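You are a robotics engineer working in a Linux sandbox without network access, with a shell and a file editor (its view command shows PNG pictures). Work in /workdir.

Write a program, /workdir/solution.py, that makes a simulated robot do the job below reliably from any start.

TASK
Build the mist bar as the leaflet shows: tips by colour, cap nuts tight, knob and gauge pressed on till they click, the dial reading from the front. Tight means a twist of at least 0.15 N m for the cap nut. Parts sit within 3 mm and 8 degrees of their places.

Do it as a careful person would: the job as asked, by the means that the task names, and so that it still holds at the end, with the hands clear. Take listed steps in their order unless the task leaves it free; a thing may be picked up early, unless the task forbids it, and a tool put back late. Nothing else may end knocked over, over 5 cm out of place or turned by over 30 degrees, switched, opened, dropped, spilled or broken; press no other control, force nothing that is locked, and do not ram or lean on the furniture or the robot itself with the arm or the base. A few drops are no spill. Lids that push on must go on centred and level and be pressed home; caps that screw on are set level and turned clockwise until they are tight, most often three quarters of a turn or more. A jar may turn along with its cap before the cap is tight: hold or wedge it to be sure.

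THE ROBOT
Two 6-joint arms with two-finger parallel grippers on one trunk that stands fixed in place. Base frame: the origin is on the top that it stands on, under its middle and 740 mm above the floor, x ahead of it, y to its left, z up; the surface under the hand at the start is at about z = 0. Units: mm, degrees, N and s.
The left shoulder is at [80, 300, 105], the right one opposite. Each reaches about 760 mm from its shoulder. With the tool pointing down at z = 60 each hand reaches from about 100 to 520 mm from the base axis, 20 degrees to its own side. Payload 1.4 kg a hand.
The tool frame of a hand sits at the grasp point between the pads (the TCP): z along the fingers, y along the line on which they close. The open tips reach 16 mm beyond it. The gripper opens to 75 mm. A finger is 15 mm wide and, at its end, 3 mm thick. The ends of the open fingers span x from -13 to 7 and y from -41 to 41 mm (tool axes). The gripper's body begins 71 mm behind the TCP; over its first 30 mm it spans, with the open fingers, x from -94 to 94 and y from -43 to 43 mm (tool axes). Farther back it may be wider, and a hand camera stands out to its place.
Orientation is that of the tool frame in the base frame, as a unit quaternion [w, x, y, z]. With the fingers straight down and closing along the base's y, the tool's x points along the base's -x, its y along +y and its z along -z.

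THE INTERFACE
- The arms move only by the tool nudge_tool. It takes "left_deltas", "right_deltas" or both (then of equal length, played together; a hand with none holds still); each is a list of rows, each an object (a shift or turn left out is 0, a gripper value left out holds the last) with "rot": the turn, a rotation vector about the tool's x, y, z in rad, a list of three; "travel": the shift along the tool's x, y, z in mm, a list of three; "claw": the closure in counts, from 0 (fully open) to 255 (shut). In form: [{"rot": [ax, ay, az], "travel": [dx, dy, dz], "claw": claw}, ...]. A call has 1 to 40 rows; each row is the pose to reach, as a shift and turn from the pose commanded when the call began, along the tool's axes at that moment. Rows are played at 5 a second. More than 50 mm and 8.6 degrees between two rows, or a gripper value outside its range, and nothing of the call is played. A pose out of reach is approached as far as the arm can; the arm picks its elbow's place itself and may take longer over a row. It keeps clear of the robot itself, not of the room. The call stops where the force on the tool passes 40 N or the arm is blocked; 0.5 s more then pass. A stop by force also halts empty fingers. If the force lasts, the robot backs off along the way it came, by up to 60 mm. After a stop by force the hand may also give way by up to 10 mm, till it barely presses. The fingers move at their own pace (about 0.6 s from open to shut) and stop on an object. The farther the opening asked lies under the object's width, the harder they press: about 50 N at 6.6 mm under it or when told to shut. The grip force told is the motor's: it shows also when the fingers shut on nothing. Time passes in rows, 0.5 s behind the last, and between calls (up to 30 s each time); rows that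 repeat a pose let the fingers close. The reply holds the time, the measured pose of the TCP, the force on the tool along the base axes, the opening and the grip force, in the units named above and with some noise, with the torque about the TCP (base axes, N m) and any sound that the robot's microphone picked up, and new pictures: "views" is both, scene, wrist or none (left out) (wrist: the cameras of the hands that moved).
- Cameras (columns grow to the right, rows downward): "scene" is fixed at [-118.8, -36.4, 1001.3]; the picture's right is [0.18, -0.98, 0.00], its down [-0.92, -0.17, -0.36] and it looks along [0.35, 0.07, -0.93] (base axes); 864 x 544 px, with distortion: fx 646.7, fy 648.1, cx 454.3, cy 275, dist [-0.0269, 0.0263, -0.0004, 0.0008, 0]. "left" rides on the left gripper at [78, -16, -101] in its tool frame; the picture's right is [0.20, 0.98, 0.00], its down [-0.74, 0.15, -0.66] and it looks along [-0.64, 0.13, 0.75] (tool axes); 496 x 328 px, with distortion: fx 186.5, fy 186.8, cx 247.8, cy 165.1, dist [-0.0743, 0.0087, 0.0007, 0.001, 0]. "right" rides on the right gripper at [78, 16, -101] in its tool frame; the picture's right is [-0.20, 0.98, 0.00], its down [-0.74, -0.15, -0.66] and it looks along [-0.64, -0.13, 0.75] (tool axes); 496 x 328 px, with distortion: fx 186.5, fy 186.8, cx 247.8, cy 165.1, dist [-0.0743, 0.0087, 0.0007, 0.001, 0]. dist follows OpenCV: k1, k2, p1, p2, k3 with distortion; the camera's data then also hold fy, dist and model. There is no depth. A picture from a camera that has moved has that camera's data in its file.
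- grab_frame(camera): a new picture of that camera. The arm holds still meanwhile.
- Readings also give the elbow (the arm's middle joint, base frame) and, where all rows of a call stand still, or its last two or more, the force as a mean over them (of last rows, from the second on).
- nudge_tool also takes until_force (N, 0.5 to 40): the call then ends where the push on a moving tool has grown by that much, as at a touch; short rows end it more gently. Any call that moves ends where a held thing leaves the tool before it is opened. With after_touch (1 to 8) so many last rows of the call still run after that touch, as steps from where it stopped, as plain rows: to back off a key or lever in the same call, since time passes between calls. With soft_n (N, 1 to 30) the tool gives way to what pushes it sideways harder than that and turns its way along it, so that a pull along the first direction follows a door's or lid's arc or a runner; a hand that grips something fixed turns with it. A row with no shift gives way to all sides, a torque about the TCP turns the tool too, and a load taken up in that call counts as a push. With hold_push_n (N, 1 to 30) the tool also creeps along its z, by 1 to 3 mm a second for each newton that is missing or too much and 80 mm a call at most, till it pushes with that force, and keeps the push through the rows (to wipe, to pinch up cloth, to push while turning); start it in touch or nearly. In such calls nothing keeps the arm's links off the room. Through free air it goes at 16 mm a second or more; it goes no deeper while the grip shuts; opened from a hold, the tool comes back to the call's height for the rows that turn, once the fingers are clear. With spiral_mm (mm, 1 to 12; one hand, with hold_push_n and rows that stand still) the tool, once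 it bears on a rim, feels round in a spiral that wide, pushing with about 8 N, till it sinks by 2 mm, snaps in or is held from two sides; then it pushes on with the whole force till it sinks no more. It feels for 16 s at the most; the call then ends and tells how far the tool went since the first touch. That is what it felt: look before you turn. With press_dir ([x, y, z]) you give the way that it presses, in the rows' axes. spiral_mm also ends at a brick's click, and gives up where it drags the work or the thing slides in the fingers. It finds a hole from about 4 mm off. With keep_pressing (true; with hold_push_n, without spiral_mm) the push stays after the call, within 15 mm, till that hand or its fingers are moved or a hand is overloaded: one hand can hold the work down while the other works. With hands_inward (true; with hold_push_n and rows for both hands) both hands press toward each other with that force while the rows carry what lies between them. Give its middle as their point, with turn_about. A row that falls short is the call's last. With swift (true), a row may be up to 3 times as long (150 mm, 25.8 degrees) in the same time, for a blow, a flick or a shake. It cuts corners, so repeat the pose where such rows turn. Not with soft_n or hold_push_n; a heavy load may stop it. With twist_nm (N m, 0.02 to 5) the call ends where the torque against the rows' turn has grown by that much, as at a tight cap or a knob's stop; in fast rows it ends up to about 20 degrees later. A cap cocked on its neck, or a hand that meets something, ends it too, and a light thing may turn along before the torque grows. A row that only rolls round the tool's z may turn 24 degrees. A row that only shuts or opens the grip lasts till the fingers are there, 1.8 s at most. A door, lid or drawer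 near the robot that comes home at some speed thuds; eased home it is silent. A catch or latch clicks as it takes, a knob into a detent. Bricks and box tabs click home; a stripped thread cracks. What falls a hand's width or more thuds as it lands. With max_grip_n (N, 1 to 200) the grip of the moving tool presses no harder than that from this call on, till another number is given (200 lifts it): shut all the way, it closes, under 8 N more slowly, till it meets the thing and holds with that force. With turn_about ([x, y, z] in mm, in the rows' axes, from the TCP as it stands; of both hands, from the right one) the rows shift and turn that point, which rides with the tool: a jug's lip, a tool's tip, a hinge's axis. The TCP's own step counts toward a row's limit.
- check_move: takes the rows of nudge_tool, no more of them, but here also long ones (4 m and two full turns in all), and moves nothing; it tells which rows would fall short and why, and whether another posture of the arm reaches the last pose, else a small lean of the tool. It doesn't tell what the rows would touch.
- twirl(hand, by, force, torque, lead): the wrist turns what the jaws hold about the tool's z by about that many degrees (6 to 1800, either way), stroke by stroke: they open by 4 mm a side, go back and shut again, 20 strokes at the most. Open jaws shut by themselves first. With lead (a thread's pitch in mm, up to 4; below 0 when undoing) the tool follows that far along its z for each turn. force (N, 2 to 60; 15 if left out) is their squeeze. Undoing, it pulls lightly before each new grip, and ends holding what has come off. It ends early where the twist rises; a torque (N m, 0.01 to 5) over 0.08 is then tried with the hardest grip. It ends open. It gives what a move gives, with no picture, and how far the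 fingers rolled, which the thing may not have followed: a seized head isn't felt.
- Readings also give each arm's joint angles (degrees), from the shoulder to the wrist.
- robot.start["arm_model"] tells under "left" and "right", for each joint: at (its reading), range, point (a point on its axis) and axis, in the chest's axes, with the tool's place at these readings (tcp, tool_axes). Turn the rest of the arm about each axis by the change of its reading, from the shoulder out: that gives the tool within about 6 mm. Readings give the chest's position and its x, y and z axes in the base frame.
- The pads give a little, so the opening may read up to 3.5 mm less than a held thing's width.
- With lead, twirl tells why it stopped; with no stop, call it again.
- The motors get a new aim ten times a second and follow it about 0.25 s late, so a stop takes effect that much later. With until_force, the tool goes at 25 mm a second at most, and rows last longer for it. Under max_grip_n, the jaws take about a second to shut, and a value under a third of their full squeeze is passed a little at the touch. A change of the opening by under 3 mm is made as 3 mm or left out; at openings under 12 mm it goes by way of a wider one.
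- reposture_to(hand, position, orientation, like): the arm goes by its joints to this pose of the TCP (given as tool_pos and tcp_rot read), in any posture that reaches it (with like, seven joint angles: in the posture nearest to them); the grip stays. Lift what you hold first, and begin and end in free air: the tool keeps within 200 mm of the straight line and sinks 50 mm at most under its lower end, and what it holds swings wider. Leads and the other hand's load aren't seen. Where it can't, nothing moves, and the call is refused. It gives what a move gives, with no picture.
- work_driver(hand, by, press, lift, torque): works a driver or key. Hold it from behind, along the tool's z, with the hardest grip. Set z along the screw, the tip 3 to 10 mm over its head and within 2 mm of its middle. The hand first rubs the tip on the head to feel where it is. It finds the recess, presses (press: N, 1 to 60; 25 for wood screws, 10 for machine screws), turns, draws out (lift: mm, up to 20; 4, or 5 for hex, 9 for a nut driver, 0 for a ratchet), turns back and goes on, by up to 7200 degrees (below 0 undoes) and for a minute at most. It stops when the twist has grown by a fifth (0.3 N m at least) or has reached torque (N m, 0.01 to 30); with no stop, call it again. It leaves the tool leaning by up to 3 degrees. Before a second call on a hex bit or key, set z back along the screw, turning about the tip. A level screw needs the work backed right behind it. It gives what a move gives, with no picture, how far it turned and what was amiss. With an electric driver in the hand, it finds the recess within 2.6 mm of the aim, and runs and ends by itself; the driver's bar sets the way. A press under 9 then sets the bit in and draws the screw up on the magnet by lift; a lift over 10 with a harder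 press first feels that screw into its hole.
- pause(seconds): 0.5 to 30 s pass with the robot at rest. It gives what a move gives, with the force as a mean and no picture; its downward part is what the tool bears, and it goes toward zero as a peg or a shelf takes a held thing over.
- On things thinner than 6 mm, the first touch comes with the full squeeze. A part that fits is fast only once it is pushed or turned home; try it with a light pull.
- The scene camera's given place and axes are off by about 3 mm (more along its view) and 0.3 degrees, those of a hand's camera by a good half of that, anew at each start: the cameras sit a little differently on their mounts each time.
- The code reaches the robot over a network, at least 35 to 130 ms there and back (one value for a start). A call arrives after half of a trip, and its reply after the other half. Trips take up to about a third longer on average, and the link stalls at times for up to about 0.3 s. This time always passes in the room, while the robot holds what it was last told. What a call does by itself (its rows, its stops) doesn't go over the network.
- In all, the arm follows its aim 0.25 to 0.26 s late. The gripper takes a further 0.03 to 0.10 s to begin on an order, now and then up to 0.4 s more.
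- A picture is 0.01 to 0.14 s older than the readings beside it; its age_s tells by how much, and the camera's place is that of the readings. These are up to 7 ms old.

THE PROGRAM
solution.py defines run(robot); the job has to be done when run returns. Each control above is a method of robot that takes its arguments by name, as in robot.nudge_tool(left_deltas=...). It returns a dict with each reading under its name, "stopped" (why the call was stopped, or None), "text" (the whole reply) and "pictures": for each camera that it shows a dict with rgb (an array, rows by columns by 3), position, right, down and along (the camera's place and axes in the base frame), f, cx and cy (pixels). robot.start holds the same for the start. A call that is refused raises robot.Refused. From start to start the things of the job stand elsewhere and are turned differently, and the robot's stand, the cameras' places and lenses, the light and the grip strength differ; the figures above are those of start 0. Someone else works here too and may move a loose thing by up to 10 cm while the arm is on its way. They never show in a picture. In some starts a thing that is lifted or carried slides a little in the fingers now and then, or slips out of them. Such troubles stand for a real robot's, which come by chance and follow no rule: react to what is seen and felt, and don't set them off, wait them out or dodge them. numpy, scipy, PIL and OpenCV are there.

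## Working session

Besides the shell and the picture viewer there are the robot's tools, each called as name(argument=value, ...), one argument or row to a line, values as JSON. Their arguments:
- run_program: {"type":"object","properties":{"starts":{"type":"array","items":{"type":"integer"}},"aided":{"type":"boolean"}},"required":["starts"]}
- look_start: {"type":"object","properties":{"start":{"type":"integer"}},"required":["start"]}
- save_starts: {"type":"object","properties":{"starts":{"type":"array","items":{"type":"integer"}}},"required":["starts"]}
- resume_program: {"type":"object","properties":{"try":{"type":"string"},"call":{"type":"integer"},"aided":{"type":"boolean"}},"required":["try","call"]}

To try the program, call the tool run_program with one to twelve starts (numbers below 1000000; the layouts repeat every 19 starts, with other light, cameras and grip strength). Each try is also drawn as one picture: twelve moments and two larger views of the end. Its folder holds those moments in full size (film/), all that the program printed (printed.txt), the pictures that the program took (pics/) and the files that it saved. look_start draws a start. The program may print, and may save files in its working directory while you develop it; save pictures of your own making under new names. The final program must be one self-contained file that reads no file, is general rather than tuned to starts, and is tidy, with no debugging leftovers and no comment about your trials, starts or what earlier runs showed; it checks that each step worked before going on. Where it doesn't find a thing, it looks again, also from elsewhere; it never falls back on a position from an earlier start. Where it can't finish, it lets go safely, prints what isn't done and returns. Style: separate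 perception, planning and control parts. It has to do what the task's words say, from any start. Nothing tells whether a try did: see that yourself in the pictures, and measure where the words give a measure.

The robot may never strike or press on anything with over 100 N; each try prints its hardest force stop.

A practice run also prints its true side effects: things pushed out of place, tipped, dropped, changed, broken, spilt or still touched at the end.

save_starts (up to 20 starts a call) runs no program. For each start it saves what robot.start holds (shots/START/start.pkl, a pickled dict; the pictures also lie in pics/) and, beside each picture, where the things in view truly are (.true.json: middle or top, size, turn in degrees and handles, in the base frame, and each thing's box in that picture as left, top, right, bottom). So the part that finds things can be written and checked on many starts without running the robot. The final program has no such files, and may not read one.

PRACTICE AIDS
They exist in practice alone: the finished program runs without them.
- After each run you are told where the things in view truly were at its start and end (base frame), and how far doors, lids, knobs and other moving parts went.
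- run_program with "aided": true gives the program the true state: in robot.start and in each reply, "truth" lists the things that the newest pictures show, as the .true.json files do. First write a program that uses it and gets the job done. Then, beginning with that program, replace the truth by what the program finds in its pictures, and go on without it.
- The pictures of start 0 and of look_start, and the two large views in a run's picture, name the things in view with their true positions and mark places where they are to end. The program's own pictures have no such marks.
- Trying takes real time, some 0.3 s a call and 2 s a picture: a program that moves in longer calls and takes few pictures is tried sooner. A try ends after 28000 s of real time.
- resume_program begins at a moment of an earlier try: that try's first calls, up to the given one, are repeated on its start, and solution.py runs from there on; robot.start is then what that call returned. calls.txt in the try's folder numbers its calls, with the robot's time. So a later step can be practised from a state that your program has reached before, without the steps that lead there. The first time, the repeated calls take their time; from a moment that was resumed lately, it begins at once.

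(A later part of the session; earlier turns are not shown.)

```bash
cd /workdir; cat src/e_*.py src/f_*.py
```

```text
# =============================================================================
# Perception: finding the boards, the leaflet and the parts
# =============================================================================

CELL = 2.0
TABLE_X, TABLE_Y = np.arange(0, 640, CELL), np.arange(-720, 720, CELL)
TABLE_GRID = np.stack(np.meshgrid(TABLE_X, TABLE_Y, indexing="ij"), -1)


def top_view(pictures, height, solids):
    """For each cell of a level plane, the share of each colour in the pictures that show it."""
    votes = np.zeros(TABLE_GRID.shape[:2] + (len(COLOURS),), "f4")
    for picture in pictures:
        distance = np.hypot(flat_distance(TABLE_GRID, picture.eye), picture.eye[2] - height)
        rows, columns = np.nonzero(distance < 460)
        pixels = picture.pixels(np.c_[TABLE_GRID[rows, columns], np.full(len(rows), height)])
        shown = picture.lens.shows(pixels)
        rows, columns, (across, down) = rows[shown], columns[shown], pixels[shown].round().astype(int).T
        rays = picture.lens.rays[::4, ::4] @ picture.camera[:3, :3].T
        depth = nearest_hit(picture.eye, rays.reshape(-1, 3), solids + picture.gripper()).reshape(rays.shape[:2])
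        clear = ndimage.minimum_filter(depth, 3)[down // 4, across // 4] > distance[rows, columns] - 6
        votes[rows, columns, picture.colours[down, across]] += clear * (200 / distance[rows, columns]) ** 2
    return votes / (votes.sum(-1, keepdims=True) + 0.05)


def share_of(view, *colours):
    return view[..., [COLOURS.index(colour) for colour in colours]].sum(-1)


def read_cells(image, points):
    """The values of a top view at some points."""
    cells = (np.asarray(points)[..., :2] - TABLE_GRID[0, 0]) / CELL
    return ndimage.map_coordinates(image, np.moveaxis(cells, -1, 0), order=1)


def best_rectangle(inside, outside, size, yaws):
    """The pose and score of the rectangle that `inside` fills best while `outside` surrounds it."""
    steps = np.arange(-norm(size) // 2 - 14, norm(size) // 2 + 15, CELL)
    grid = np.stack(np.meshgrid(steps, steps, [0], indexing="ij"), -1)[:, :, 0] - steps.mean() * np.array([1, 1, 0])
    best = -np.inf, None
    for yaw in yaws:
        beyond = (np.abs(grid @ turn(yaw * Z_AXIS))[..., :2] - np.array(size) / 2).max(-1)
        bands = (beyond > -10) & (beyond <= 0), (beyond > 0) & (beyond < 10)
        scores = sum(cv2.filter2D(image, -1, band.astype("f4") / band.sum(), borderType=cv2.BORDER_CONSTANT)
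                     for image, band in zip((inside, outside), bands)) / 2
        if scores.max() > best[0]:
            best = scores.max(), flat_pose(*TABLE_GRID[np.unravel_index(scores.argmax(), scores.shape)], yaw)
    return best


def find_leaflet(low_view):
    """The leaflet, by the line on which it meets the table; None if there is none."""
    paper = share_of(low_view, "white", "grey") * (TABLE_GRID[..., 0] > 330)
    score, frame = best_rectangle(paper, share_of(low_view, "table"), (30, LEAFLET_WIDTH), rad(np.arange(-30, 31)))
    return Fixture([(LEAFLET_BLOCK, pose())], frame @ pose(-12 * X_AXIS)) if score > 0.5 else None


def find_boards(low_view, strip_view):
    """The boards, from top views at the heights of their plates and of their strips."""
    def likelihood(board):
        """Dark holes tell which board it is and which way round; in doubt, its strip is at the back."""
        return read_cells(dark, apply(board.pose, board.layout.holes)).mean() + 0.2 * board.pose[0, 1]

    grey, table = (share_of(low_view + strip_view, *colours) / 2 for colours in (("grey", "white"), ("table",)))
    dark = cv2.blur(share_of(strip_view, "black"), (3, 3))
    boards = []
    for _ in BOARD_LAYOUTS:
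        score, frame = best_rectangle(grey, table, BOARD_SIZE, rad(np.arange(0, 180, 2)))
        if score < 0.6:
            break
        grey[flat_distance(TABLE_GRID, frame[:3, 3]) < 90] = 0
        choices = [Fixture(BOARD_BLOCKS + layout.pegs, frame @ flat_pose(0, 0, yaw), layout)
                   for layout in BOARD_LAYOUTS for yaw in (0, np.pi)]
        boards.append(max(choices, key=likelihood))
    return boards


@dataclass(eq=False)
class Part:
    kind: Kind
    pose: np.ndarray
    score: float = 0.0
    origin: "Part" = None  # in a plan, the real part that is to be brought to this pose

    @property
    def middle(self):
        return apply(self.pose, self.kind.shape.middle)

    @property
    def axis(self):
        return self.pose[:3, 2]

    @property
    def upright(self):
        return self.axis[2] > 0.95

    @property
    def keyed(self):
        """Whether its turn about its axis is known and has to be kept track of."""
        return self.kind is GAUGE and self.upright

    def solids(self):
        return [(self.kind.shape, self.pose)]


POOR_SCORE, FAIR_SCORE, GOOD_SCORE, SURE_SCORE = 0.45, 0.7, 1.1, 1.35  # of sightings
score_of = itemgetter(0)
POINTING_ERROR = 0.5   # pixels by which a calibrated picture may be off
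LOWEST_VIEW = rad(22)  # a flatter line of sight tells too little about where a thing is on the table


def nearest_views(pictures, point, solids, count):
    """The pictures with the closest clear view down on a point."""
    def clear(picture):
        way = point - picture.eye
        return (unit(way)[2] < -np.sin(LOWEST_VIEW) and picture.lens.shows(picture.pixels(point), 8)
                and nearest_hit(picture.eye, unit(way)[None], solids + picture.gripper())[0] > norm(way) - 15)
    return list(itertools.islice(filter(clear, sorted(pictures, key=lambda picture: norm(picture.eye - point))), count))


def best_shift(sightings, spread, error=POINTING_ERROR):
    """The shift of the things sighted that fits the sightings best, if it is about as large as `spread`."""
    shift = np.zeros(3)
    for tolerance in (np.inf, 9, 9):
        normal, pull = np.diag(np.array(spread, float) ** -2), np.zeros(3)
        for seen in sightings:
            pixel, slopes = jacobian(seen.picture.pixels, seen.point + shift)
            weight, miss = np.linalg.inv(np.linalg.inv(seen.precision) + error ** 2 * np.eye(2)), seen.pixel - pixel
            weight /= 1 + miss @ weight @ miss / tolerance
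            normal, pull = normal + slopes.T @ weight @ slopes, pull + slopes.T @ weight @ (miss + slopes @ shift)
        shift = np.linalg.solve(normal, pull)
    return shift


def located(part, views, solids, reach):
    """The part, shifted by up to `reach` mm along the table to where the pictures show it, and scored there."""
    def sightings(frame, reach):
        found = [sight(view, part.kind.shape, frame, solids + view.gripper(),
                       int(np.ceil(reach / view.mm_per_pixel(part.middle)))) for view in views]
        return [seen for seen in found if seen]
    fair = [seen for seen in sightings(part.pose, reach) if seen.score > FAIR_SCORE]
    if not fair:
        return Part(part.kind, part.pose)
    frame = shifted(part.pose, best_shift(fair, (30, 30, 0.01)))
    if abs(part.axis[2]) < 0.9:
        motions = np.array([np.r_[X_AXIS, 0, 0, 0], np.r_[Y_AXIS, 0, 0, 0],
                            pivot(frame, apply(frame, part.kind.shape.middle), 0.2 * Z_AXIS)])
        frame = fitted(fair[0].picture, part.kind.shape, frame, solids + fair[0].picture.gripper(), motions)
    scores = sorted((seen.score for seen in sightings(frame, 0.5)), reverse=True)
    return Part(part.kind, frame, float(np.mean(scores[:max(2, len(scores) - 1)] or 0)))


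def look_alikes(part):
    """The poses that a lying part is easily mistaken for: shifted along its length, or turned end for end."""
    along = unit(part.axis * (1, 1, 0)) * part.kind.shape.bound
    return [Part(part.kind, pose(part.middle + share * along, turn(yaw * Z_AXIS)) @ shifted(part.pose, -part.middle))
            for yaw in (0, np.pi) for share in (-0.6, -0.3, 0, 0.3, 0.6)]


def face_brightness(picture, frame, height, radii, angles):
    """The picture's brightness on a part's flat face, by angle and radius."""
    face = np.dstack([np.outer(np.cos(angles), radii), np.outer(np.sin(angles), radii)])
    face = np.pad(face, ((0, 0), (0, 0), (0, 1)), constant_values=height)
    return cv2.remap(smoothed(picture)[0].mean(2), picture.pixels(apply(frame, face)).astype("f4"), None, cv2.INTER_LINEAR)


def socket_evidence(kind, views):
    """How much some views, each a picture with the part's pose in it, speak for its dark socket being at its foot."""
    radii, evidence = (0.7 * kind.socket, (kind.socket + kind.shape.radius) / 2), 0.0
    for (picture, frame), (height, side) in itertools.product(views, ((0, -1), (kind.shape.top, 1))):
        facing = side * unit(apply(inverse(frame), picture.eye) - height * Z_AXIS)[2]
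        if facing > 0.3:
            inside, outside = np.median(face_brightness(picture, frame, height, radii, rad(np.arange(0, 360, 15))), 0) + 1
            evidence += side * facing * (min(inside / outside, 1) - 0.75)
    return evidence


def needle_turn(views):
    """By how much to turn the gauge about its axis for its x to point to the top of the dial.

    Each view is a picture with the gauge's pose in it. The needle is the longest thin dark line from the middle.
    """
    angles, evidence = rad(np.arange(0, 360, 2)), 0
    for picture, frame in views:
        grey = face_brightness(picture, frame, GAUGE.shape.top, np.arange(3, 13), angles)
        line = np.minimum(np.roll(grey, 12, 0), np.roll(grey, -12, 0)) - grey
        evidence = evidence + np.sort(line, 1)[:, :6].mean(1).clip(0)
    return wrap(angles[ndimage.gaussian_filter1d(evidence, 1.5, mode="wrap").argmax()] - NEEDLE_ANGLE)


def colour_spots(shape, colour, views):
    """Points where the top views show a spot like a part's surface of that colour, the most distinct first."""
    size = 2 * int(shape.rims_of(colour)[:, 0].max() / CELL / 1.5) + 1
    shares = [view @ credit_for(colour) ** 3 for view in views.values()]
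    contrast = np.array([cv2.blur(share, (size, size)) - cv2.blur(share, (3 * size,) * 2) for share in shares])
    best = contrast.max(0)
    rows, columns = np.nonzero((best == ndimage.maximum_filter(best, size + 2)) & (best > 0.15))
    heights = np.array(list(views))[contrast[:, rows, columns].argmax(0)]
    return np.c_[TABLE_GRID[rows, columns], heights][np.argsort(-best[rows, columns])]


class Scene:
    """What is known of the things on the table."""

    VIEW_HEIGHTS = 3, STRIP_TOP, 24, 40

    def __init__(self, arms):
        self.robot_solids = [(MAST, pose())] + [(solid, pose(arm.base)) for arm in arms for solid in ARM_BASE]
        self.bar = self.leaflet = self.patch_colours = self.bare_table = None
        self.boards, self.loose, self.marks = [], [], []
        self.stacks = [[] for _ in PORT_PLACES]  # the parts on each port

    @property
    def fitted(self):
        return [part for stack in self.stacks for part in stack]

    def fixed_solids(self):
        fixtures = [fixture for fixture in (self.bar, self.leaflet, *self.boards) if fixture]
        return self.robot_solids + [solid for fixture in fixtures for solid in fixture.solids()]

    def solids(self, without=None):
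        without = without and (without.origin or without)
        return self.fixed_solids() + [solid for part in self.loose + self.fitted if part is not without
                                      for solid in part.solids()]

    def port(self, number):
        """The pose of a port's mouth."""
        return self.bar.pose @ pose(PORT_PLACES[number])

    def on_table(self, point, margin=0):
        middle = self.bar.pose[1, 3] if self.bar else 0
        return abs(point[1] - middle) < TABLE_HALF_WIDTH - margin

    def calibrate(self, pictures):
        """Finds the bar and calibrates the arms against it. Tells whether that worked."""
        found = find_bar(pictures)
        if found is None:
            return False
        self.bar, self.patch_colours, patches = found
        fingers = [mark for picture in pictures if picture.opening > 10 for mark in finger_marks(picture)]
        adjust(fingers + patches, 6)
        for reach in (8, 3):
            self.marks = fingers + [mark for picture in pictures for mark in port_marks(picture, self.bar, reach)]
            adjust(self.marks)
        return True

    def port_sightings(self, arm):
        return sum(mark.thing is self.bar and mark.picture.arm is arm for mark in self.marks)

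    def bar_shift(self, picture, held=()):
        """How far the ports lie from their known places, as this one picture has it."""
        sightings = []
        for number, shape in enumerate(PORT_SHAPES):
            others = [solid for solid in self.solids() if solid[0] is not shape] + picture.gripper() + list(held)
            seen = sight(picture, shape, self.port(number), others, 4)
            if seen and seen.edge_score > 0.3 and seen.colour_score > 0.3:
                sightings.append(seen)
        return best_shift(sightings, (2, 2, 2), 0.2)

    def mouth(self, picture, number, held):
        """The point on the table under a port's axis, or under the peg that stands in it, as this picture has it."""
        shift = self.bar_shift(picture, held)
        for peg in (part for part in self.stacks[number] if part.kind in (STRAINER, SPOOL)):
            seen = sight(picture, peg.kind.shape, shifted(peg.pose, shift), self.solids(peg) + picture.gripper() + held, 2)
            if seen and seen.score > GOOD_SCORE:
                shift = shift + best_shift([seen], (0.4, 0.4, 0.01), 0.2)
        return self.port(number)[:3, 3] * (1, 1, 0) + shift

    def refine_calibration(self, pictures):
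        """Adds the standing parts to the marks, which carries the calibration to all of the table."""
        for part in (part for part in self.loose if part.axis[2] > 0.99 and part.score > GOOD_SCORE):
            solids = self.solids(without=part)
            for picture in nearest_views(pictures, part.middle, solids, 10):
                seen = sight(picture, part.kind.shape, part.pose, solids + picture.gripper(), 3)
                if seen and seen.score > GOOD_SCORE and seen.share > 0.8 and norm(picture.eye - part.middle) < 400:
                    self.marks.append(Mark(part, part.kind.shape.middle, picture, seen.pixel, seen.precision))
        adjust(self.marks)

    def find_fixtures(self, pictures):
        low_view, strip_view = (top_view(pictures, height, self.robot_solids + self.bar.solids())
                                for height in self.VIEW_HEIGHTS[:2])
        self.bare_table = share_of(low_view, "table") > 0.6
        self.leaflet = find_leaflet(low_view)
        self.boards = find_boards(low_view, strip_view)

    def missing(self, kind):
        return kind.count - sum(part.kind is kind for part in self.loose + self.fitted)

    def find_parts(self, pictures):
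        """Finds the loose parts anew. Where a thing may be of several kinds, the best reading of all things counts."""
        known, self.loose = self.loose, []
        tall = self.robot_solids + [solid for fixture in (self.bar, self.leaflet) if fixture for solid in fixture.solids()]
< truncated lines 295-523 >
...nd_points(arm, tools, (30,))
    spans, points = (elbows - shoulders)[..., None, :], placed - shoulders[..., None, :]
    shares = ((points * spans).sum(-1) / (spans ** 2).sum(-1)).clip(0, 1)
    upper = norm(points - shares[..., None] * spans, axis=-1) - 40
    return (np.minimum(upper, ARM_BASE[0].distance(placed - arm.base)) - needed).min(-1)


def reach_costs(arm, tools):
    """For each tool pose, how awkward it is for the arm; inf where it is out of reach."""
    joints = arm.solve(tools)
    miss = arm.tool(joints) - tools
    low, high = arm.usable_limits()
    spare = deg(np.minimum(joints - low, high - joints)).min(-1)
    reached = (norm(miss[..., :3, 3], axis=-1) < 0.5) & (np.abs(miss[..., :3, :3]).max((-1, -2)) < 0.005) & (spare > 1.5)
    readings, points, _ = arm.chain(joints)
    links = np.linspace(points[..., [1, 2, 3], :], points[..., [2, 3, 5], :], 7)
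    room = np.minimum(flat_distance(links, (0, 0)) - 100, flat_distance(links, arm.base * (1, -1, 1)) - 150).min((0, -1))
    own_room = room_to_own_arm(arm, readings, points[..., 1, :], points[..., 2, :])
    stretch = flat_distance(tools[..., :3, 3], arm.base) - STEADY_REACH
    shortfalls = np.array([(10 - spare) / 4.5, (40 - room) / 20, (20 - own_room) / 3, stretch / 45])
    return np.where(reached & (room > 0), (shortfalls.clip(0) ** 2).sum(0) + 0.4 * joints[..., 5] ** 2, np.inf)


def pose_costs(arm, tools, openings, solids):
    """For each tool pose, how hard it is to work there, coming from above; inf where it can't be done."""
    costs = np.full(len(tools), np.inf)
    near = np.flatnonzero((tools[:, 2, 2] < -0.55) & (flat_distance(tools[:, :3, 3], arm.base) < 700))
    if len(near):
        costs[near] = reach_costs(arm, np.array([tools[near], raised(tools[near], 30)])).max(0)
    reached = np.flatnonzero(np.isfinite(costs))
    if len(reached):
        room = room_around(arm, tools[reached], openings, solids)
        costs[reached] += np.where(room > 0.3, (6 - room).clip(0) ** 2 / 4, np.inf)
    return costs


def view_costs(arm, tools, point, solids):
    """For each tool pose, a cost for not seeing a point well from there, and for not seeing it from higher up."""
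    ways = (np.concatenate([tools, raised(tools, 70)]) @ arm.nominal_mount)[:, :3, 3] - point
    solids = [solid for solid in solids if clearances(point[None], [solid])[0] > 3]
    hidden = nearest_hit(point, unit(ways), solids) < norm(ways, axis=1)
    return (2.0 * hidden + 6.0 * (unit(ways)[:, 2] < np.sin(LOWEST_VIEW))).reshape(2, -1).sum(0)


def stances(frame):
    """The poses that look the same as this one for a round part, and have a level y for the pads to close along."""
    axis = frame[:3, 2]
    if abs(axis[2]) > 0.95:
        return [frame @ flat_pose(0, 0, spin) for spin in SPINS]
    across = unit(np.cross(Z_AXIS, axis))
    return [pose(frame[:3, 3], np.c_[np.cross(side * across, axis), side * across, axis]) for side in (-1, 1)]


def fingertip_height(tool):
    return apply(tool, FINGER_END)[:, 2].min()


def grasp_at(kind, stance, tilt, floor):
    """The tool's pose for taking a part, with the fingertips as deep as the floor allows."""
    rotation = pointing(heading_of(stance[:3, 1]) - np.pi / 2, tilt)
    pinch = apply(stance, kind.grip.height * Z_AXIS)
    setback = -np.clip(14 * tilt, -6, 6) if kind is SEAL else kind.grip.setback  # only the lower corners reach a seal
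    tool = pose(pinch + rotation @ (setback, 0, kind.grip.depth - FINGER_REACH), rotation)
    lowest = max(floor + 1, pinch[2] - kind.grip.depth)
    return shifted(tool, (lowest - fingertip_height(tool)) * rotation[:, 2] / rotation[2, 2])


def leaning(shape, frame, angle):
    """A part's pose, turned about its y and set on the table."""
    frame = frame @ pose(rotation=turn(angle * Y_AXIS))
    radii, heights = shape.profile.T
    return raised(frame, (radii * norm(frame[:2, 2]) - heights * frame[2, 2]).max() - frame[2, 3])


def safe_lean(shape):
    """A lean from which a part surely falls back onto its foot."""
    return 0.5 * np.arctan2(shape.profile[shape.profile[:, 1] < shape.bottom + 0.1, 0].max(), shape.weight_height)


@dataclass
class Move:
    """One hand takes a part and brings it to another pose."""
    arm: Arm
    part: Part
    grasp: np.ndarray     # the tool's pose when it takes the part
    opening: float        # of the fingers as they come down
    goal: np.ndarray      # the part's pose at the end
    release: np.ndarray   # the tool's pose there
    cost: float


def is_on_table(goal):
    return goal[2, 3] < 21


class Planner:
    """Chooses the arm, the grasp and any detours by which a part gets to its place."""

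    def __init__(self, scene, arms):
        self.scene, self.arms = scene, arms
        self.failures = []  # moves that went wrong

    def distrust(self, kind, arm, tools):
        """For each tool pose, an extra cost for being like one at which a move went wrong."""
        costs = np.zeros(len(tools))
        for move in (move for move in self.failures if move.arm is arm and move.part.kind is kind):
            for failed in (move.grasp, move.release):
                alike = np.einsum("nij,ij->n", tools[:, :3, :3], failed[:3, :3]) > 1 + 2 * np.cos(rad(25))
                costs += (flat_distance(tools[:, :3, 3], failed[:3, 3]) < 20) * (1 + 2 * alike)
        return costs

    def grasps(self, part, arm, tilts):
        """For each way of holding the part, the best grasp, as (grip, tool pose, opening, cost).

        The grip is the tool's pose in the part's frame.
        """
        kind, solids, floor = part.kind, self.scene.solids(without=part), self.scene.floor_at(part.middle)
        frames, flange = stances(part.pose), [(kind.flange, part.pose)] if kind.flange else []
        groups = [frames] if len(frames) > 2 and not part.keyed else [[frame] for frame in frames]
        for group, tilt in itertools.product(groups, tilts):
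            tools = np.array([grasp_at(kind, frame, tilt, floor) for frame in group])
            openings = [kind.grip.width + spare for spare in (14, 8)]
            costs = np.array([pose_costs(arm, tools, (opening, kind.grip.width), solids + flange) + extra
                              for opening, extra in zip(openings, (0, 1.5))])
            costs += view_costs(arm, tools, part.middle, solids) + self.distrust(kind, arm, tools)
            width, best = np.unravel_index(costs.argmin(), costs.shape)
            if np.isfinite(costs.min()):
                grip = inverse(part.pose if part.keyed else group[best]) @ tools[best]
                yield grip, tools[best], openings[width], costs.min()

    def release(self, part, arm, grip, goal, lean=0.0):
        """The cost and the tool's pose of the best way to hold a part at a goal, which is a port or the table.

        On the table it may lean either way by the given angle.
        """
        kind, solids = part.kind, self.scene.solids(without=part)
        options = [(frame, 0.0) for frame in ([goal] if part.keyed and not is_on_table(goal) else stances(goal))]
        if is_on_table(goal):
            lean = lean or safe_lean(kind.shape) * (goal[2, 2] > 0.95 and not part.upright)
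            options = [(leaning(kind.shape, frame, angle), 3.0 * bool(angle))
                       for frame, _ in options for angle in {0, -lean, lean}]
        frames, extras = map(np.array, zip(*options))
        tools, short = frames @ grip, 0 if is_on_table(goal) else kind.fit.release - kind.fit.seat
        costs = pose_costs(arm, raised(tools, short), (kind.grip.width + 8,), solids)
        if kind is NUT and short:
            costs = np.max([np.roll(costs, -steps) for steps in range(len(STROKE))], 0)
        costs += extras + self.distrust(kind, arm, tools)
        return costs.min(), tools[costs.argmin()]

    def moves(self, part, goals):
        """For each arm and goal, the best move there, if there is one."""
        best, tilts = {}, OTHER_TILTS if all(map(is_on_table, goals)) else FITTING_TILTS
        for arm in self.arms:
            for grip, grasp, opening, cost in self.grasps(part, arm, tilts):
                cost += (deg(np.arccos(-grasp[2, 2].clip(-1, 1))) / 10) ** 2 * part.upright
                for number, goal in enumerate(goals):
                    more, release = self.release(part, arm, grip, goal)
                    if cost + more < getattr(best.get((arm, number)), "cost", np.inf):
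                        best[arm, number] = Move(arm, part, grasp, opening, goal, release, cost + more)
        return sorted(best.values(), key=lambda move: move.cost)

    def free_spots(self, part, arms, count):
        """Open places on the table that the arms reach with ease."""
        points = np.pad(TABLE_GRID[::8, ::8], ((0, 0), (0, 0), (0, 1)), constant_values=2)
        bare = ndimage.distance_transform_edt(self.scene.bare_table)[::8, ::8] * CELL
        room = clearances(points, self.scene.solids(without=part), 70.0)
        awkward = sum((np.abs(flat_distance(points, arm.base) - 300) - 70).clip(0) for arm in arms)
        merit = np.where((bare > 12) & (room > 20), room - 0.4 * awkward - 0.03 * flat_distance(points, part.middle), -np.inf)
        spots = []
        while len(spots) < count and np.isfinite(merit.max()):
            spots.append(points[np.unravel_index(merit.argmax(), merit.shape)] * (1, 1, 0))
            merit[flat_distance(points, spots[-1]) < 45] = -np.inf
        return spots

    def resting_places(self, part):
        """Poses on the table in which the part may be put down: first the upright ones, then those on its side."""
        shape = part.kind.shape
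        spots = [spot for arms in (self.arms, *zip(self.arms)) for spot in self.free_spots(part, arms, len(arms) + 1)]
        yield [flat_pose(*spot[:2], 0) for spot in spots]
        if not part.upright:
            lean, height = min(shape.rests(), key=lambda rest: abs(rest[0] - np.pi / 2))
            yield [pose(spot + height * Z_AXIS, turn(yaw * Z_AXIS) @ turn(lean * Y_AXIS)) @ pose(-shape.middle)
                   for spot in spots[::2] for yaw in SPINS[::3]]

    def best_way(self, part, goal, detours):
        """The cost and the first move of the easiest way to the goal by at most so many stops on the table."""
        ways = [(move.cost, move) for move in self.moves(part, [goal])] if part.upright else []
        for rests in self.resting_places(part) if detours else []:
            if min(ways, default=NO_WAY, key=cost_of)[0] < (2 if part.upright else np.inf) * DETOUR_COST:
                break
            for move in self.moves(part, rests)[:8]:
                onward, _ = self.best_way(Part(part.kind, move.goal, origin=part.origin or part), goal, detours - 1)
                ways.append((DETOUR_COST + move.cost + onward, move))
                if detours > 1 and np.isfinite(onward):
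                    break
        return min([NO_WAY] + ways, key=cost_of)

    def best_choice(self, parts, goals):
        """Of some like parts, that one for the first goal which leaves the easiest moves for all the goals."""
        costs = [[min(self.best_way(part, goal, 0)[0], 2 * DETOUR_COST) for part in parts] for goal in goals[:len(parts)]]
        return parts[linear_sum_assignment(np.square(costs))[1][0]]

    def next_move(self, kind, goals):
        """The first move of the easiest way to bring a part of this kind to the first goal; None if there is no way."""
        parts = [part for part in self.scene.loose if part.kind is kind]
        choices = [part for part in parts if part.score > GOOD_SCORE - 0.15] or parts
        if len(choices) > 1:
            choices = [self.best_choice(choices, goals)]
        for detours in range(3):
            cost, move = min([NO_WAY] + [self.best_way(part, goals[0], detours) for part in choices], key=cost_of)
            if cost < (np.inf if detours else 2 * DETOUR_COST):
                break
            choices = parts if detours else choices
        return move or self.clearing_move(parts, goals[0])

    def clearing_move(self, parts, goal):
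        """A move that takes away another loose part from beside some parts or from beside a goal."""
        places = [goal[:3, 3]] + [part.middle for part in parts]
        gaps = {other: min(flat_distance(place, other.middle) or np.inf for place in places) for other in self.scene.loose}
        moves = (move for other in sorted(gaps, key=gaps.get) if parts and gaps[other] < 70
                 for rests in self.resting_places(other) for move in self.moves(other, rests))
        return next(moves, None)


class HoleSearch:
    """Where to aim a part next, given that the camera may be a little off and where the part did not go in.

    Places are offsets from the hole as seen, along and across the camera's line of sight.
    """

    DOUBT, CAPTURE = np.array([1.5, 0.7]), 0.7

    def __init__(self):
        self.places = np.stack(np.meshgrid(*[np.arange(-5, 5.1, 0.25)] * 2), -1)
        self.odds = (1 + ((self.places / self.DOUBT) ** 2).sum(-1) / 4) ** -3

    def next_place(self):
        return self.places.reshape(-1, 2)[ndimage.gaussian_filter(self.odds, 2).argmax()]

    def rule_out(self, place):
        self.odds *= 1 - 0.8 * np.exp(-(norm(self.places - place, axis=-1) / self.CAPTURE) ** 2 / 2)


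def above(tool, held=()):
    """The tool pose, raised if need be till the gripper and the points that it holds are at travel height."""
    lowest = apply(tool, np.vstack([gripper_points((40,))[0], *held]))[:, 2].min()
    return raised(tool, max(0.0, TRAVEL_HEIGHT - lowest))


def route(arm, start, end, solids):
    """Joint readings that lead from one raised posture to another, drawn in and up where that is needed."""
    shares = np.linspace(0, 1, 25)[:, None]
    plain = start + shares * (end - start)
    tools = arm.tool(plain)
    tools[:, 2, 3] = np.linspace(tools[0, 2, 3], tools[-1, 2, 3], len(tools))
    inward = unit((arm.base - tools[:, :3, 3]) * (1, 1, 0))
    choices = []
    for pull, lift in ((0, 0), (50, 10), (100, 30), (150, 60), (-50, 30), (-100, 60)):
        pulls = np.minimum(pull, (flat_distance(tools[:, :3, 3], arm.base)[:, None] - 200).clip(0))
        path = arm.solve(shifted(tools, np.sin(np.pi * shares) * (pulls * inward + lift * Z_AXIS)), plain)
        room = room_around(arm, arm.tool(path), (40,), solids)
        choices.append((room.min(), path[1:]))
        if room.min() > min(12, room[0] - 1, room[-1] - 1):
            break
    return max(choices, key=lambda choice: choice[0])[1]


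def arm_solids(arm, joints, opening):
    """An arm's links and gripper as obstacles, each with its pose."""
    ends = arm.chain(joints)[1][[1, 2, 3, 5]]
    links = [(cylinder(50, norm(end - start)), pose(start, turn_onto(Z_AXIS, unit(end - start))))
             for start, end in zip(ends, ends[1:])]
    tool = arm.tool(joints)
    return links + [(solid, tool @ frame) for solid, frame in gripper_solids(opening)]
```

```bash
cd /workdir; sed -n 292,480p src/e_things.py; sed -n 1,50p src/f_planning.py
```

```text
        """Finds the loose parts anew. Where a thing may be of several kinds, the best reading of all things counts."""
        known, self.loose = self.loose, []
        tall = self.robot_solids + [solid for fixture in (self.bar, self.leaflet) if fixture for solid in fixture.solids()]
        views = {height: top_view(pictures, height, tall) for height in self.VIEW_HEIGHTS}
        wanted = [kind for kind in KINDS for _ in range(self.missing(kind))]
        found = [part for kind in dict.fromkeys(wanted) for part in self.candidates(kind, views, pictures)]
        found.sort(key=lambda part: -part.score)
        merits, readings = np.zeros((len(wanted), len(found))), {}
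        for part in found:
            place = next(number for number, other in enumerate(found) if flat_distance(part.middle, other.middle) < 11)
            stayed = any(other.kind is part.kind and norm(other.middle - part.middle) < 6 for other in known)
            merits[[kind is part.kind for kind in wanted], place] = part.score - FAIR_SCORE + 0.25 * stayed
            readings.setdefault((part.kind, place), part)
        for slot, place in sorted(zip(*linear_sum_assignment(merits, maximize=True)), key=itemgetter(1)):
            part = readings.get((wanted[slot], place))
            if part and self.may_hold(part.kind, part.middle):
                self.add_loose(part, pictures)

    def candidates(self, kind, views, pictures):
        """What may be parts of a kind, on the boards' seats and at spots of its colours in some top views."""
        found = []
        for colour in kind.colours:
            points = (point for point in (*self.seats(kind), *colour_spots(kind.shape, colour, views))
                      if self.may_hold(kind, point, 4))
            for point in itertools.islice(points, 8 + 4 * kind.count):
                if sum(part.score > SURE_SCORE for part in found) >= self.missing(kind):
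                    return found
                part = self.examine(kind, point, pictures, colour)
                rivals = [other for other in found if flat_distance(part.middle, other.middle) < 11]
                if part.score > max([FAIR_SCORE] + [other.score for other in rivals]) and self.may_hold(kind, part.middle):
                    found = [other for other in found if other not in rivals] + [part]
        return found

    def add_loose(self, part, pictures):
        """Takes note of a part, after a close look at which way round it is."""
        solids = self.solids()
        views = [(view, located(part, [view], solids, 3).pose) for view in nearest_views(pictures, part.middle, solids, 5)]
        if part.kind.socket and socket_evidence(part.kind, views) < 0:
            part.pose = part.pose @ pose(part.kind.shape.top * Z_AXIS, turn(np.pi * X_AXIS))
        if part.keyed and views:
            part.pose = part.pose @ flat_pose(0, 0, needle_turn(views[:4]))
        self.loose.append(part)

    def seat_of(self, kind, port):
        """The pose of a part that is home on a port."""
        return raised(self.port(port), kind.fit.seat - PORT_TOP)

    def seen_on(self, port, kind, pictures):
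        """The part of this kind on a port, as low as any picture shows it there; None if none shows it."""
        seat, solids, parts = self.seat_of(kind, port), self.solids(), []
        for picture in nearest_views(pictures, apply(seat, kind.shape.top * Z_AXIS), solids, 4):
            frame = shifted(seat, self.bar_shift(picture, [(kind.shape, seat)]))
            found = [(seen.score - 0.15 * bool(lift), lift, seen) for lift in (0, 5, 10, 15, 20)
                     if (seen := sight(picture, kind.shape, raised(frame, lift), solids + picture.gripper(), 3, 0.2))]
            score, lift, seen = max(found, default=(0, 0, None), key=score_of)
            trace('   seen_on %.2f' % score, seen and '%.2f %.1f' % (seen.colour_score, lift + best_shift([seen], (0.3, 0.3, 10))[2]))  #DEV
            if score > 0.9 and seen.colour_score > 0.25:
                parts.append(Part(kind, raised(seat, lift + best_shift([seen], (0.3, 0.3, 10))[2]), score))
        return min(parts, default=None, key=lambda part: part.pose[2, 3])

    def find_on(self, port, kind, pictures):
        """The part of this kind on a port, unless all of its kind are clearly seen elsewhere."""
        weakest = min((part for part in self.loose if part.kind is kind), default=None, key=lambda part: part.score)
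        if not self.missing(kind) and weakest.score > GOOD_SCORE:
            return None
        part = self.seen_on(port, kind, pictures)
        if part and not self.missing(kind):
            self.loose.remove(weakest)
        return part

    def may_hold(self, kind, point, slack=0):
        """Whether a part's middle may lie at a point: on the table, and clear of everything that may look like it."""
        holes = [apply(board.pose, hole) for board in self.boards for hole in board.layout.holes]
        taken = holes + [part.middle for part in self.loose] + [self.port(number)[:3, 3] for number in range(5)]
        solids = self.robot_solids + self.bar.solids()[1:] + (self.leaflet.solids() if self.leaflet else [])
        room = clearances(np.array([(*point[:2], height) for height in (2, 40)]), solids).min()
        needed = max(3, min(kind.shape.radius, kind.shape.middle[2]) - 3 - slack)
        return self.on_table(point) and flat_distance(taken, point).min() > 11 and room > needed

    def seats(self, kind):
        """The places where the boards hold parts of a kind."""
        return [apply(board.pose, seat) for board in self.boards for owner, seat in board.layout.seats if owner is kind]

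    def floor_at(self, point):
        """The height of the level surface on which a part would rest at a point."""
        flats = [solid for solid in self.fixed_solids() if isinstance(solid[0], Convex)]
        rays = unit(np.array([(x, y, -1000.0) for x in (-3, 3) for y in (-3, 3)]))  # a foot may overhang an edge
        return max(0.0, 1000 - nearest_hit(np.r_[point[:2], 1000], rays, flats).min())

    def poses_at(self, kind, point, colour):
        """The poses in which a part may rest at a point, with its surface of a colour there or else its middle."""
        for seat in self.seats(kind):
            if flat_distance(seat, point) < 9:
                return [pose(seat)]
        shape, floor = kind.shape, self.floor_at(point)
        along = shape.rims_of(colour)[:, 1].mean() - shape.middle[2] if colour else 0
        rotations = [(turn(yaw * Z_AXIS) @ turn(lean * Y_AXIS), height) for lean, height in shape.rests()
                     for yaw in rad(np.arange(0, 360, 24) if np.sin(lean) > 0.1 else [0])]
        return [pose(np.r_[point[:2] - along * rotation[:2, 2], floor + height] - rotation @ shape.middle, rotation)
                for rotation, height in rotations]

    def examine(self, kind, point, pictures, colour=None, likely_axis=Z_AXIS):
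        """The best reading of the pictures as a part of this kind near a point."""
        solids = self.solids()

        def checked(part, reach):
            return located(part, nearest_views(pictures, part.middle, solids, 5), solids, reach)

        views = nearest_views(pictures, point, solids, 1)
        guesses = [located(Part(kind, frame), views, solids, 8) for frame in self.poses_at(kind, point, colour)]
        guesses = sorted(guesses, key=lambda part: -part.score - abs(part.axis[2]) ** 9)[:4]
        parts = [checked(part, 5) for part in guesses]
        best = max(parts, key=lambda part: part.score)
        if best.score > FAIR_SCORE and abs(best.axis[2]) < 0.9:
            parts += [checked(part, 3) for part in look_alikes(best)]
        return max(parts, key=lambda part: part.score + 0.08 * part.axis @ likely_axis)


class Hold:
    """A part between the fingers. Its `frame` is its pose in the tool's frame."""

    SWINGS = rad([-45, -30, -20, -13, -7, 7, 13, 20, 30, 45])

    def __init__(self, picture, part):
        self.kind, self.height_known = part.kind, False
        frame, pinch = inverse(picture.tool) @ part.pose, part.kind.grip.height * Z_AXIS
        axis = unit(frame[:3, 2] * (1, 0, 1))  # the pads square it up
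        rotation = turn_onto(frame[:3, 2], axis) @ frame[:3, :3] if part.keyed else np.c_[np.cross(Y_AXIS, axis), Y_AXIS, axis]
        self.frame = pose(apply(frame, pinch), rotation) @ pose(-pinch)

    def corners(self):
        """Points that enclose the part, in the tool's frame."""
        shape = self.kind.shape
        return apply(self.frame, list(itertools.product(*[(-shape.radius, shape.radius)] * 2, (shape.bottom, shape.top))))

    def swing(self, tool, frame, angle):
        """The step by which the part swings about the line between the pads."""
        return pivot(frame, apply(frame, self.kind.grip.height * Z_AXIS), angle * tool[:3, 1])

    def fit(self, picture, frame, others, slide, swing):
        """The pose near `frame` that the picture shows, if the part may slide and swing by about so much."""
        tool = picture.tool
        shifts = np.c_[np.diag([0.7, 0.4, slide]) @ tool[:3, :3].T, np.zeros((3, 3))]
        return fitted(picture, self.kind.shape, frame, others, np.vstack([shifts, self.swing(tool, frame, swing)]))

    def follow_slip(self, picture, solids):
        """Takes note of any slide or swing in the fingers. Tells whether the picture shows the part."""
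        tool, shape, others = picture.tool, self.kind.shape, solids + picture.gripper()

        def reading(angle, reach):
            frame = moved(tool @ self.frame, self.swing(tool, tool @ self.frame, angle))
            seen = sight(picture, shape, frame, others, reach) if reach else None
            if seen:
                frame = shifted(frame, best_shift([seen], (1, 1, 2)))
            frame = self.fit(picture, frame, others, 0.7, 0.02 if angle else 1e-4)
            doubt = (0.4 if self.kind in TIPS.values() else 0.12) * bool(angle) + 0.01 * reach
            return match(picture, shape, frame, others) - doubt, frame

        readings = [reading(0, 0), reading(0, 4)] + [reading(angle, 0) for angle in self.SWINGS]
        if max(readings, key=score_of)[0] < FAIR_SCORE:
            readings += [reading(angle, 12) for angle in (0, *self.SWINGS)]
        score, frame = max(readings, key=score_of)
        step = step_between(tool @ self.frame, frame)
        trace('   slip? %.2f/%.2f' % (readings[0][0], score), step[:3] @ tool[:3, :3], '%.0f' % deg(step[3:] @ tool[:3, 1]), truth(self.kind, apply(frame, shape.middle)))  #DEV
        if score < POOR_SCORE:
            return False
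        self.frame = inverse(tool) @ frame
        self.height_known &= norm(step[:3]) < 1.5 and norm(step[3:]) < 0.05
        return True

    def seen_in(self, picture, solids):
        """The part's pose as the picture shows it; None if it is not there."""
        others = solids + picture.gripper()
        seen = sight(picture, self.kind.shape, picture.tool @ self.frame, others, 3)
        in_place = seen and seen.score > FAIR_SCORE and norm(seen.pixel - picture.pixels(seen.point)) < 2
        if in_place or self.follow_slip(picture, solids):
            return self.fit(picture, picture.tool @ self.frame, others, 0.3, 0.02)
        return None

    def stands_at(self, picture, frame, height):
        """Takes note of the true height of the part's foot, which one camera can't tell from its distance."""
        ray = unit(frame[:3, 3] - picture.eye)
        foot = frame[:3, 3] + ray * (height - frame[2, 3]) / ray[2]
        self.frame = pose(apply(inverse(picture.tool), foot), self.frame[:3, :3])
        self.height_known = True


# =============================================================================
# Planning: grasps, detours over the table, and paths
# =============================================================================

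DOWNWARD = np.diag([-1.0, 1.0, -1.0])
TRAVEL_HEIGHT = 88.0          # of the lowest point of the hand and of what it holds
SPINS = rad(np.arange(0, 360, 15))
FITTING_TILTS, OTHER_TILTS = rad([0, -10, 10, 20, 30]), rad([-39, -36, -24, -12, 0, 12, 24, 36, 42, 46])
STROKE = SPINS[:7]            # the turns through which the hand goes back between two grips of a cap nut
STEADY_REACH = 450.0          # farther out the arm sways and sticks
DETOUR_COST = 6.0
NO_WAY, cost_of = (np.inf, None), itemgetter(0)


def pointing(yaw, tilt=0.0):
    """The orientation of a tool whose fingers point down and lean by `tilt` toward the heading `yaw`."""
    return turn(yaw * Z_AXIS) @ turn(-tilt * Y_AXIS) @ DOWNWARD


@lru_cache(maxsize=None)
def gripper_points(openings):
    """Points that cover the gripper at some openings, and the extra room that each should have."""
    pieces = [(piece.surface(gap) + side * opening / 2 * Y_AXIS, room) for opening in openings for side in FINGERS
              for piece, gap, room in zip(FINGERS[side], (5, 11), (0, 1))]
    pieces += [(block.surface(30), 5) for block in GRIPPER_BLOCKS]
    return np.vstack([points for points, _ in pieces]), np.concatenate([[room] * len(points) for points, room in pieces])


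def hand_points(arm, tools, openings):
    """For each tool pose, points that cover the gripper and its camera; and the extra room that each should have."""
    points, needed = gripper_points(openings)
    camera = apply(arm.nominal_mount, CAMERA_BLOCK.corners)
    placed = np.vstack([points, camera]) @ np.swapaxes(tools[..., :3, :3], -1, -2) + tools[..., None, :3, 3]
    return placed, np.r_[needed, [5] * len(camera)]


def room_around(arm, tools, openings, solids):
    """For each tool pose, how much room the gripper and its camera have to spare."""
    placed, needed = hand_points(arm, tools, openings)
    return (np.minimum(clearances(placed, solids), placed[..., 2]) - needed).min(1)


def room_to_own_arm(arm, tools, shoulders, elbows):
    """For each posture, how far the hand is from its own upper arm and base."""
    placed, needed = hand_points(arm, tools, (30,))
    spans, points = (elbows - shoulders)[..., None, :], placed - shoulders[..., None, :]
    shares = ((points * spans).sum(-1) / (spans ** 2).sum(-1)).clip(0, 1)
    upper = norm(points - shares[..., None] * spans, axis=-1) - 40
```

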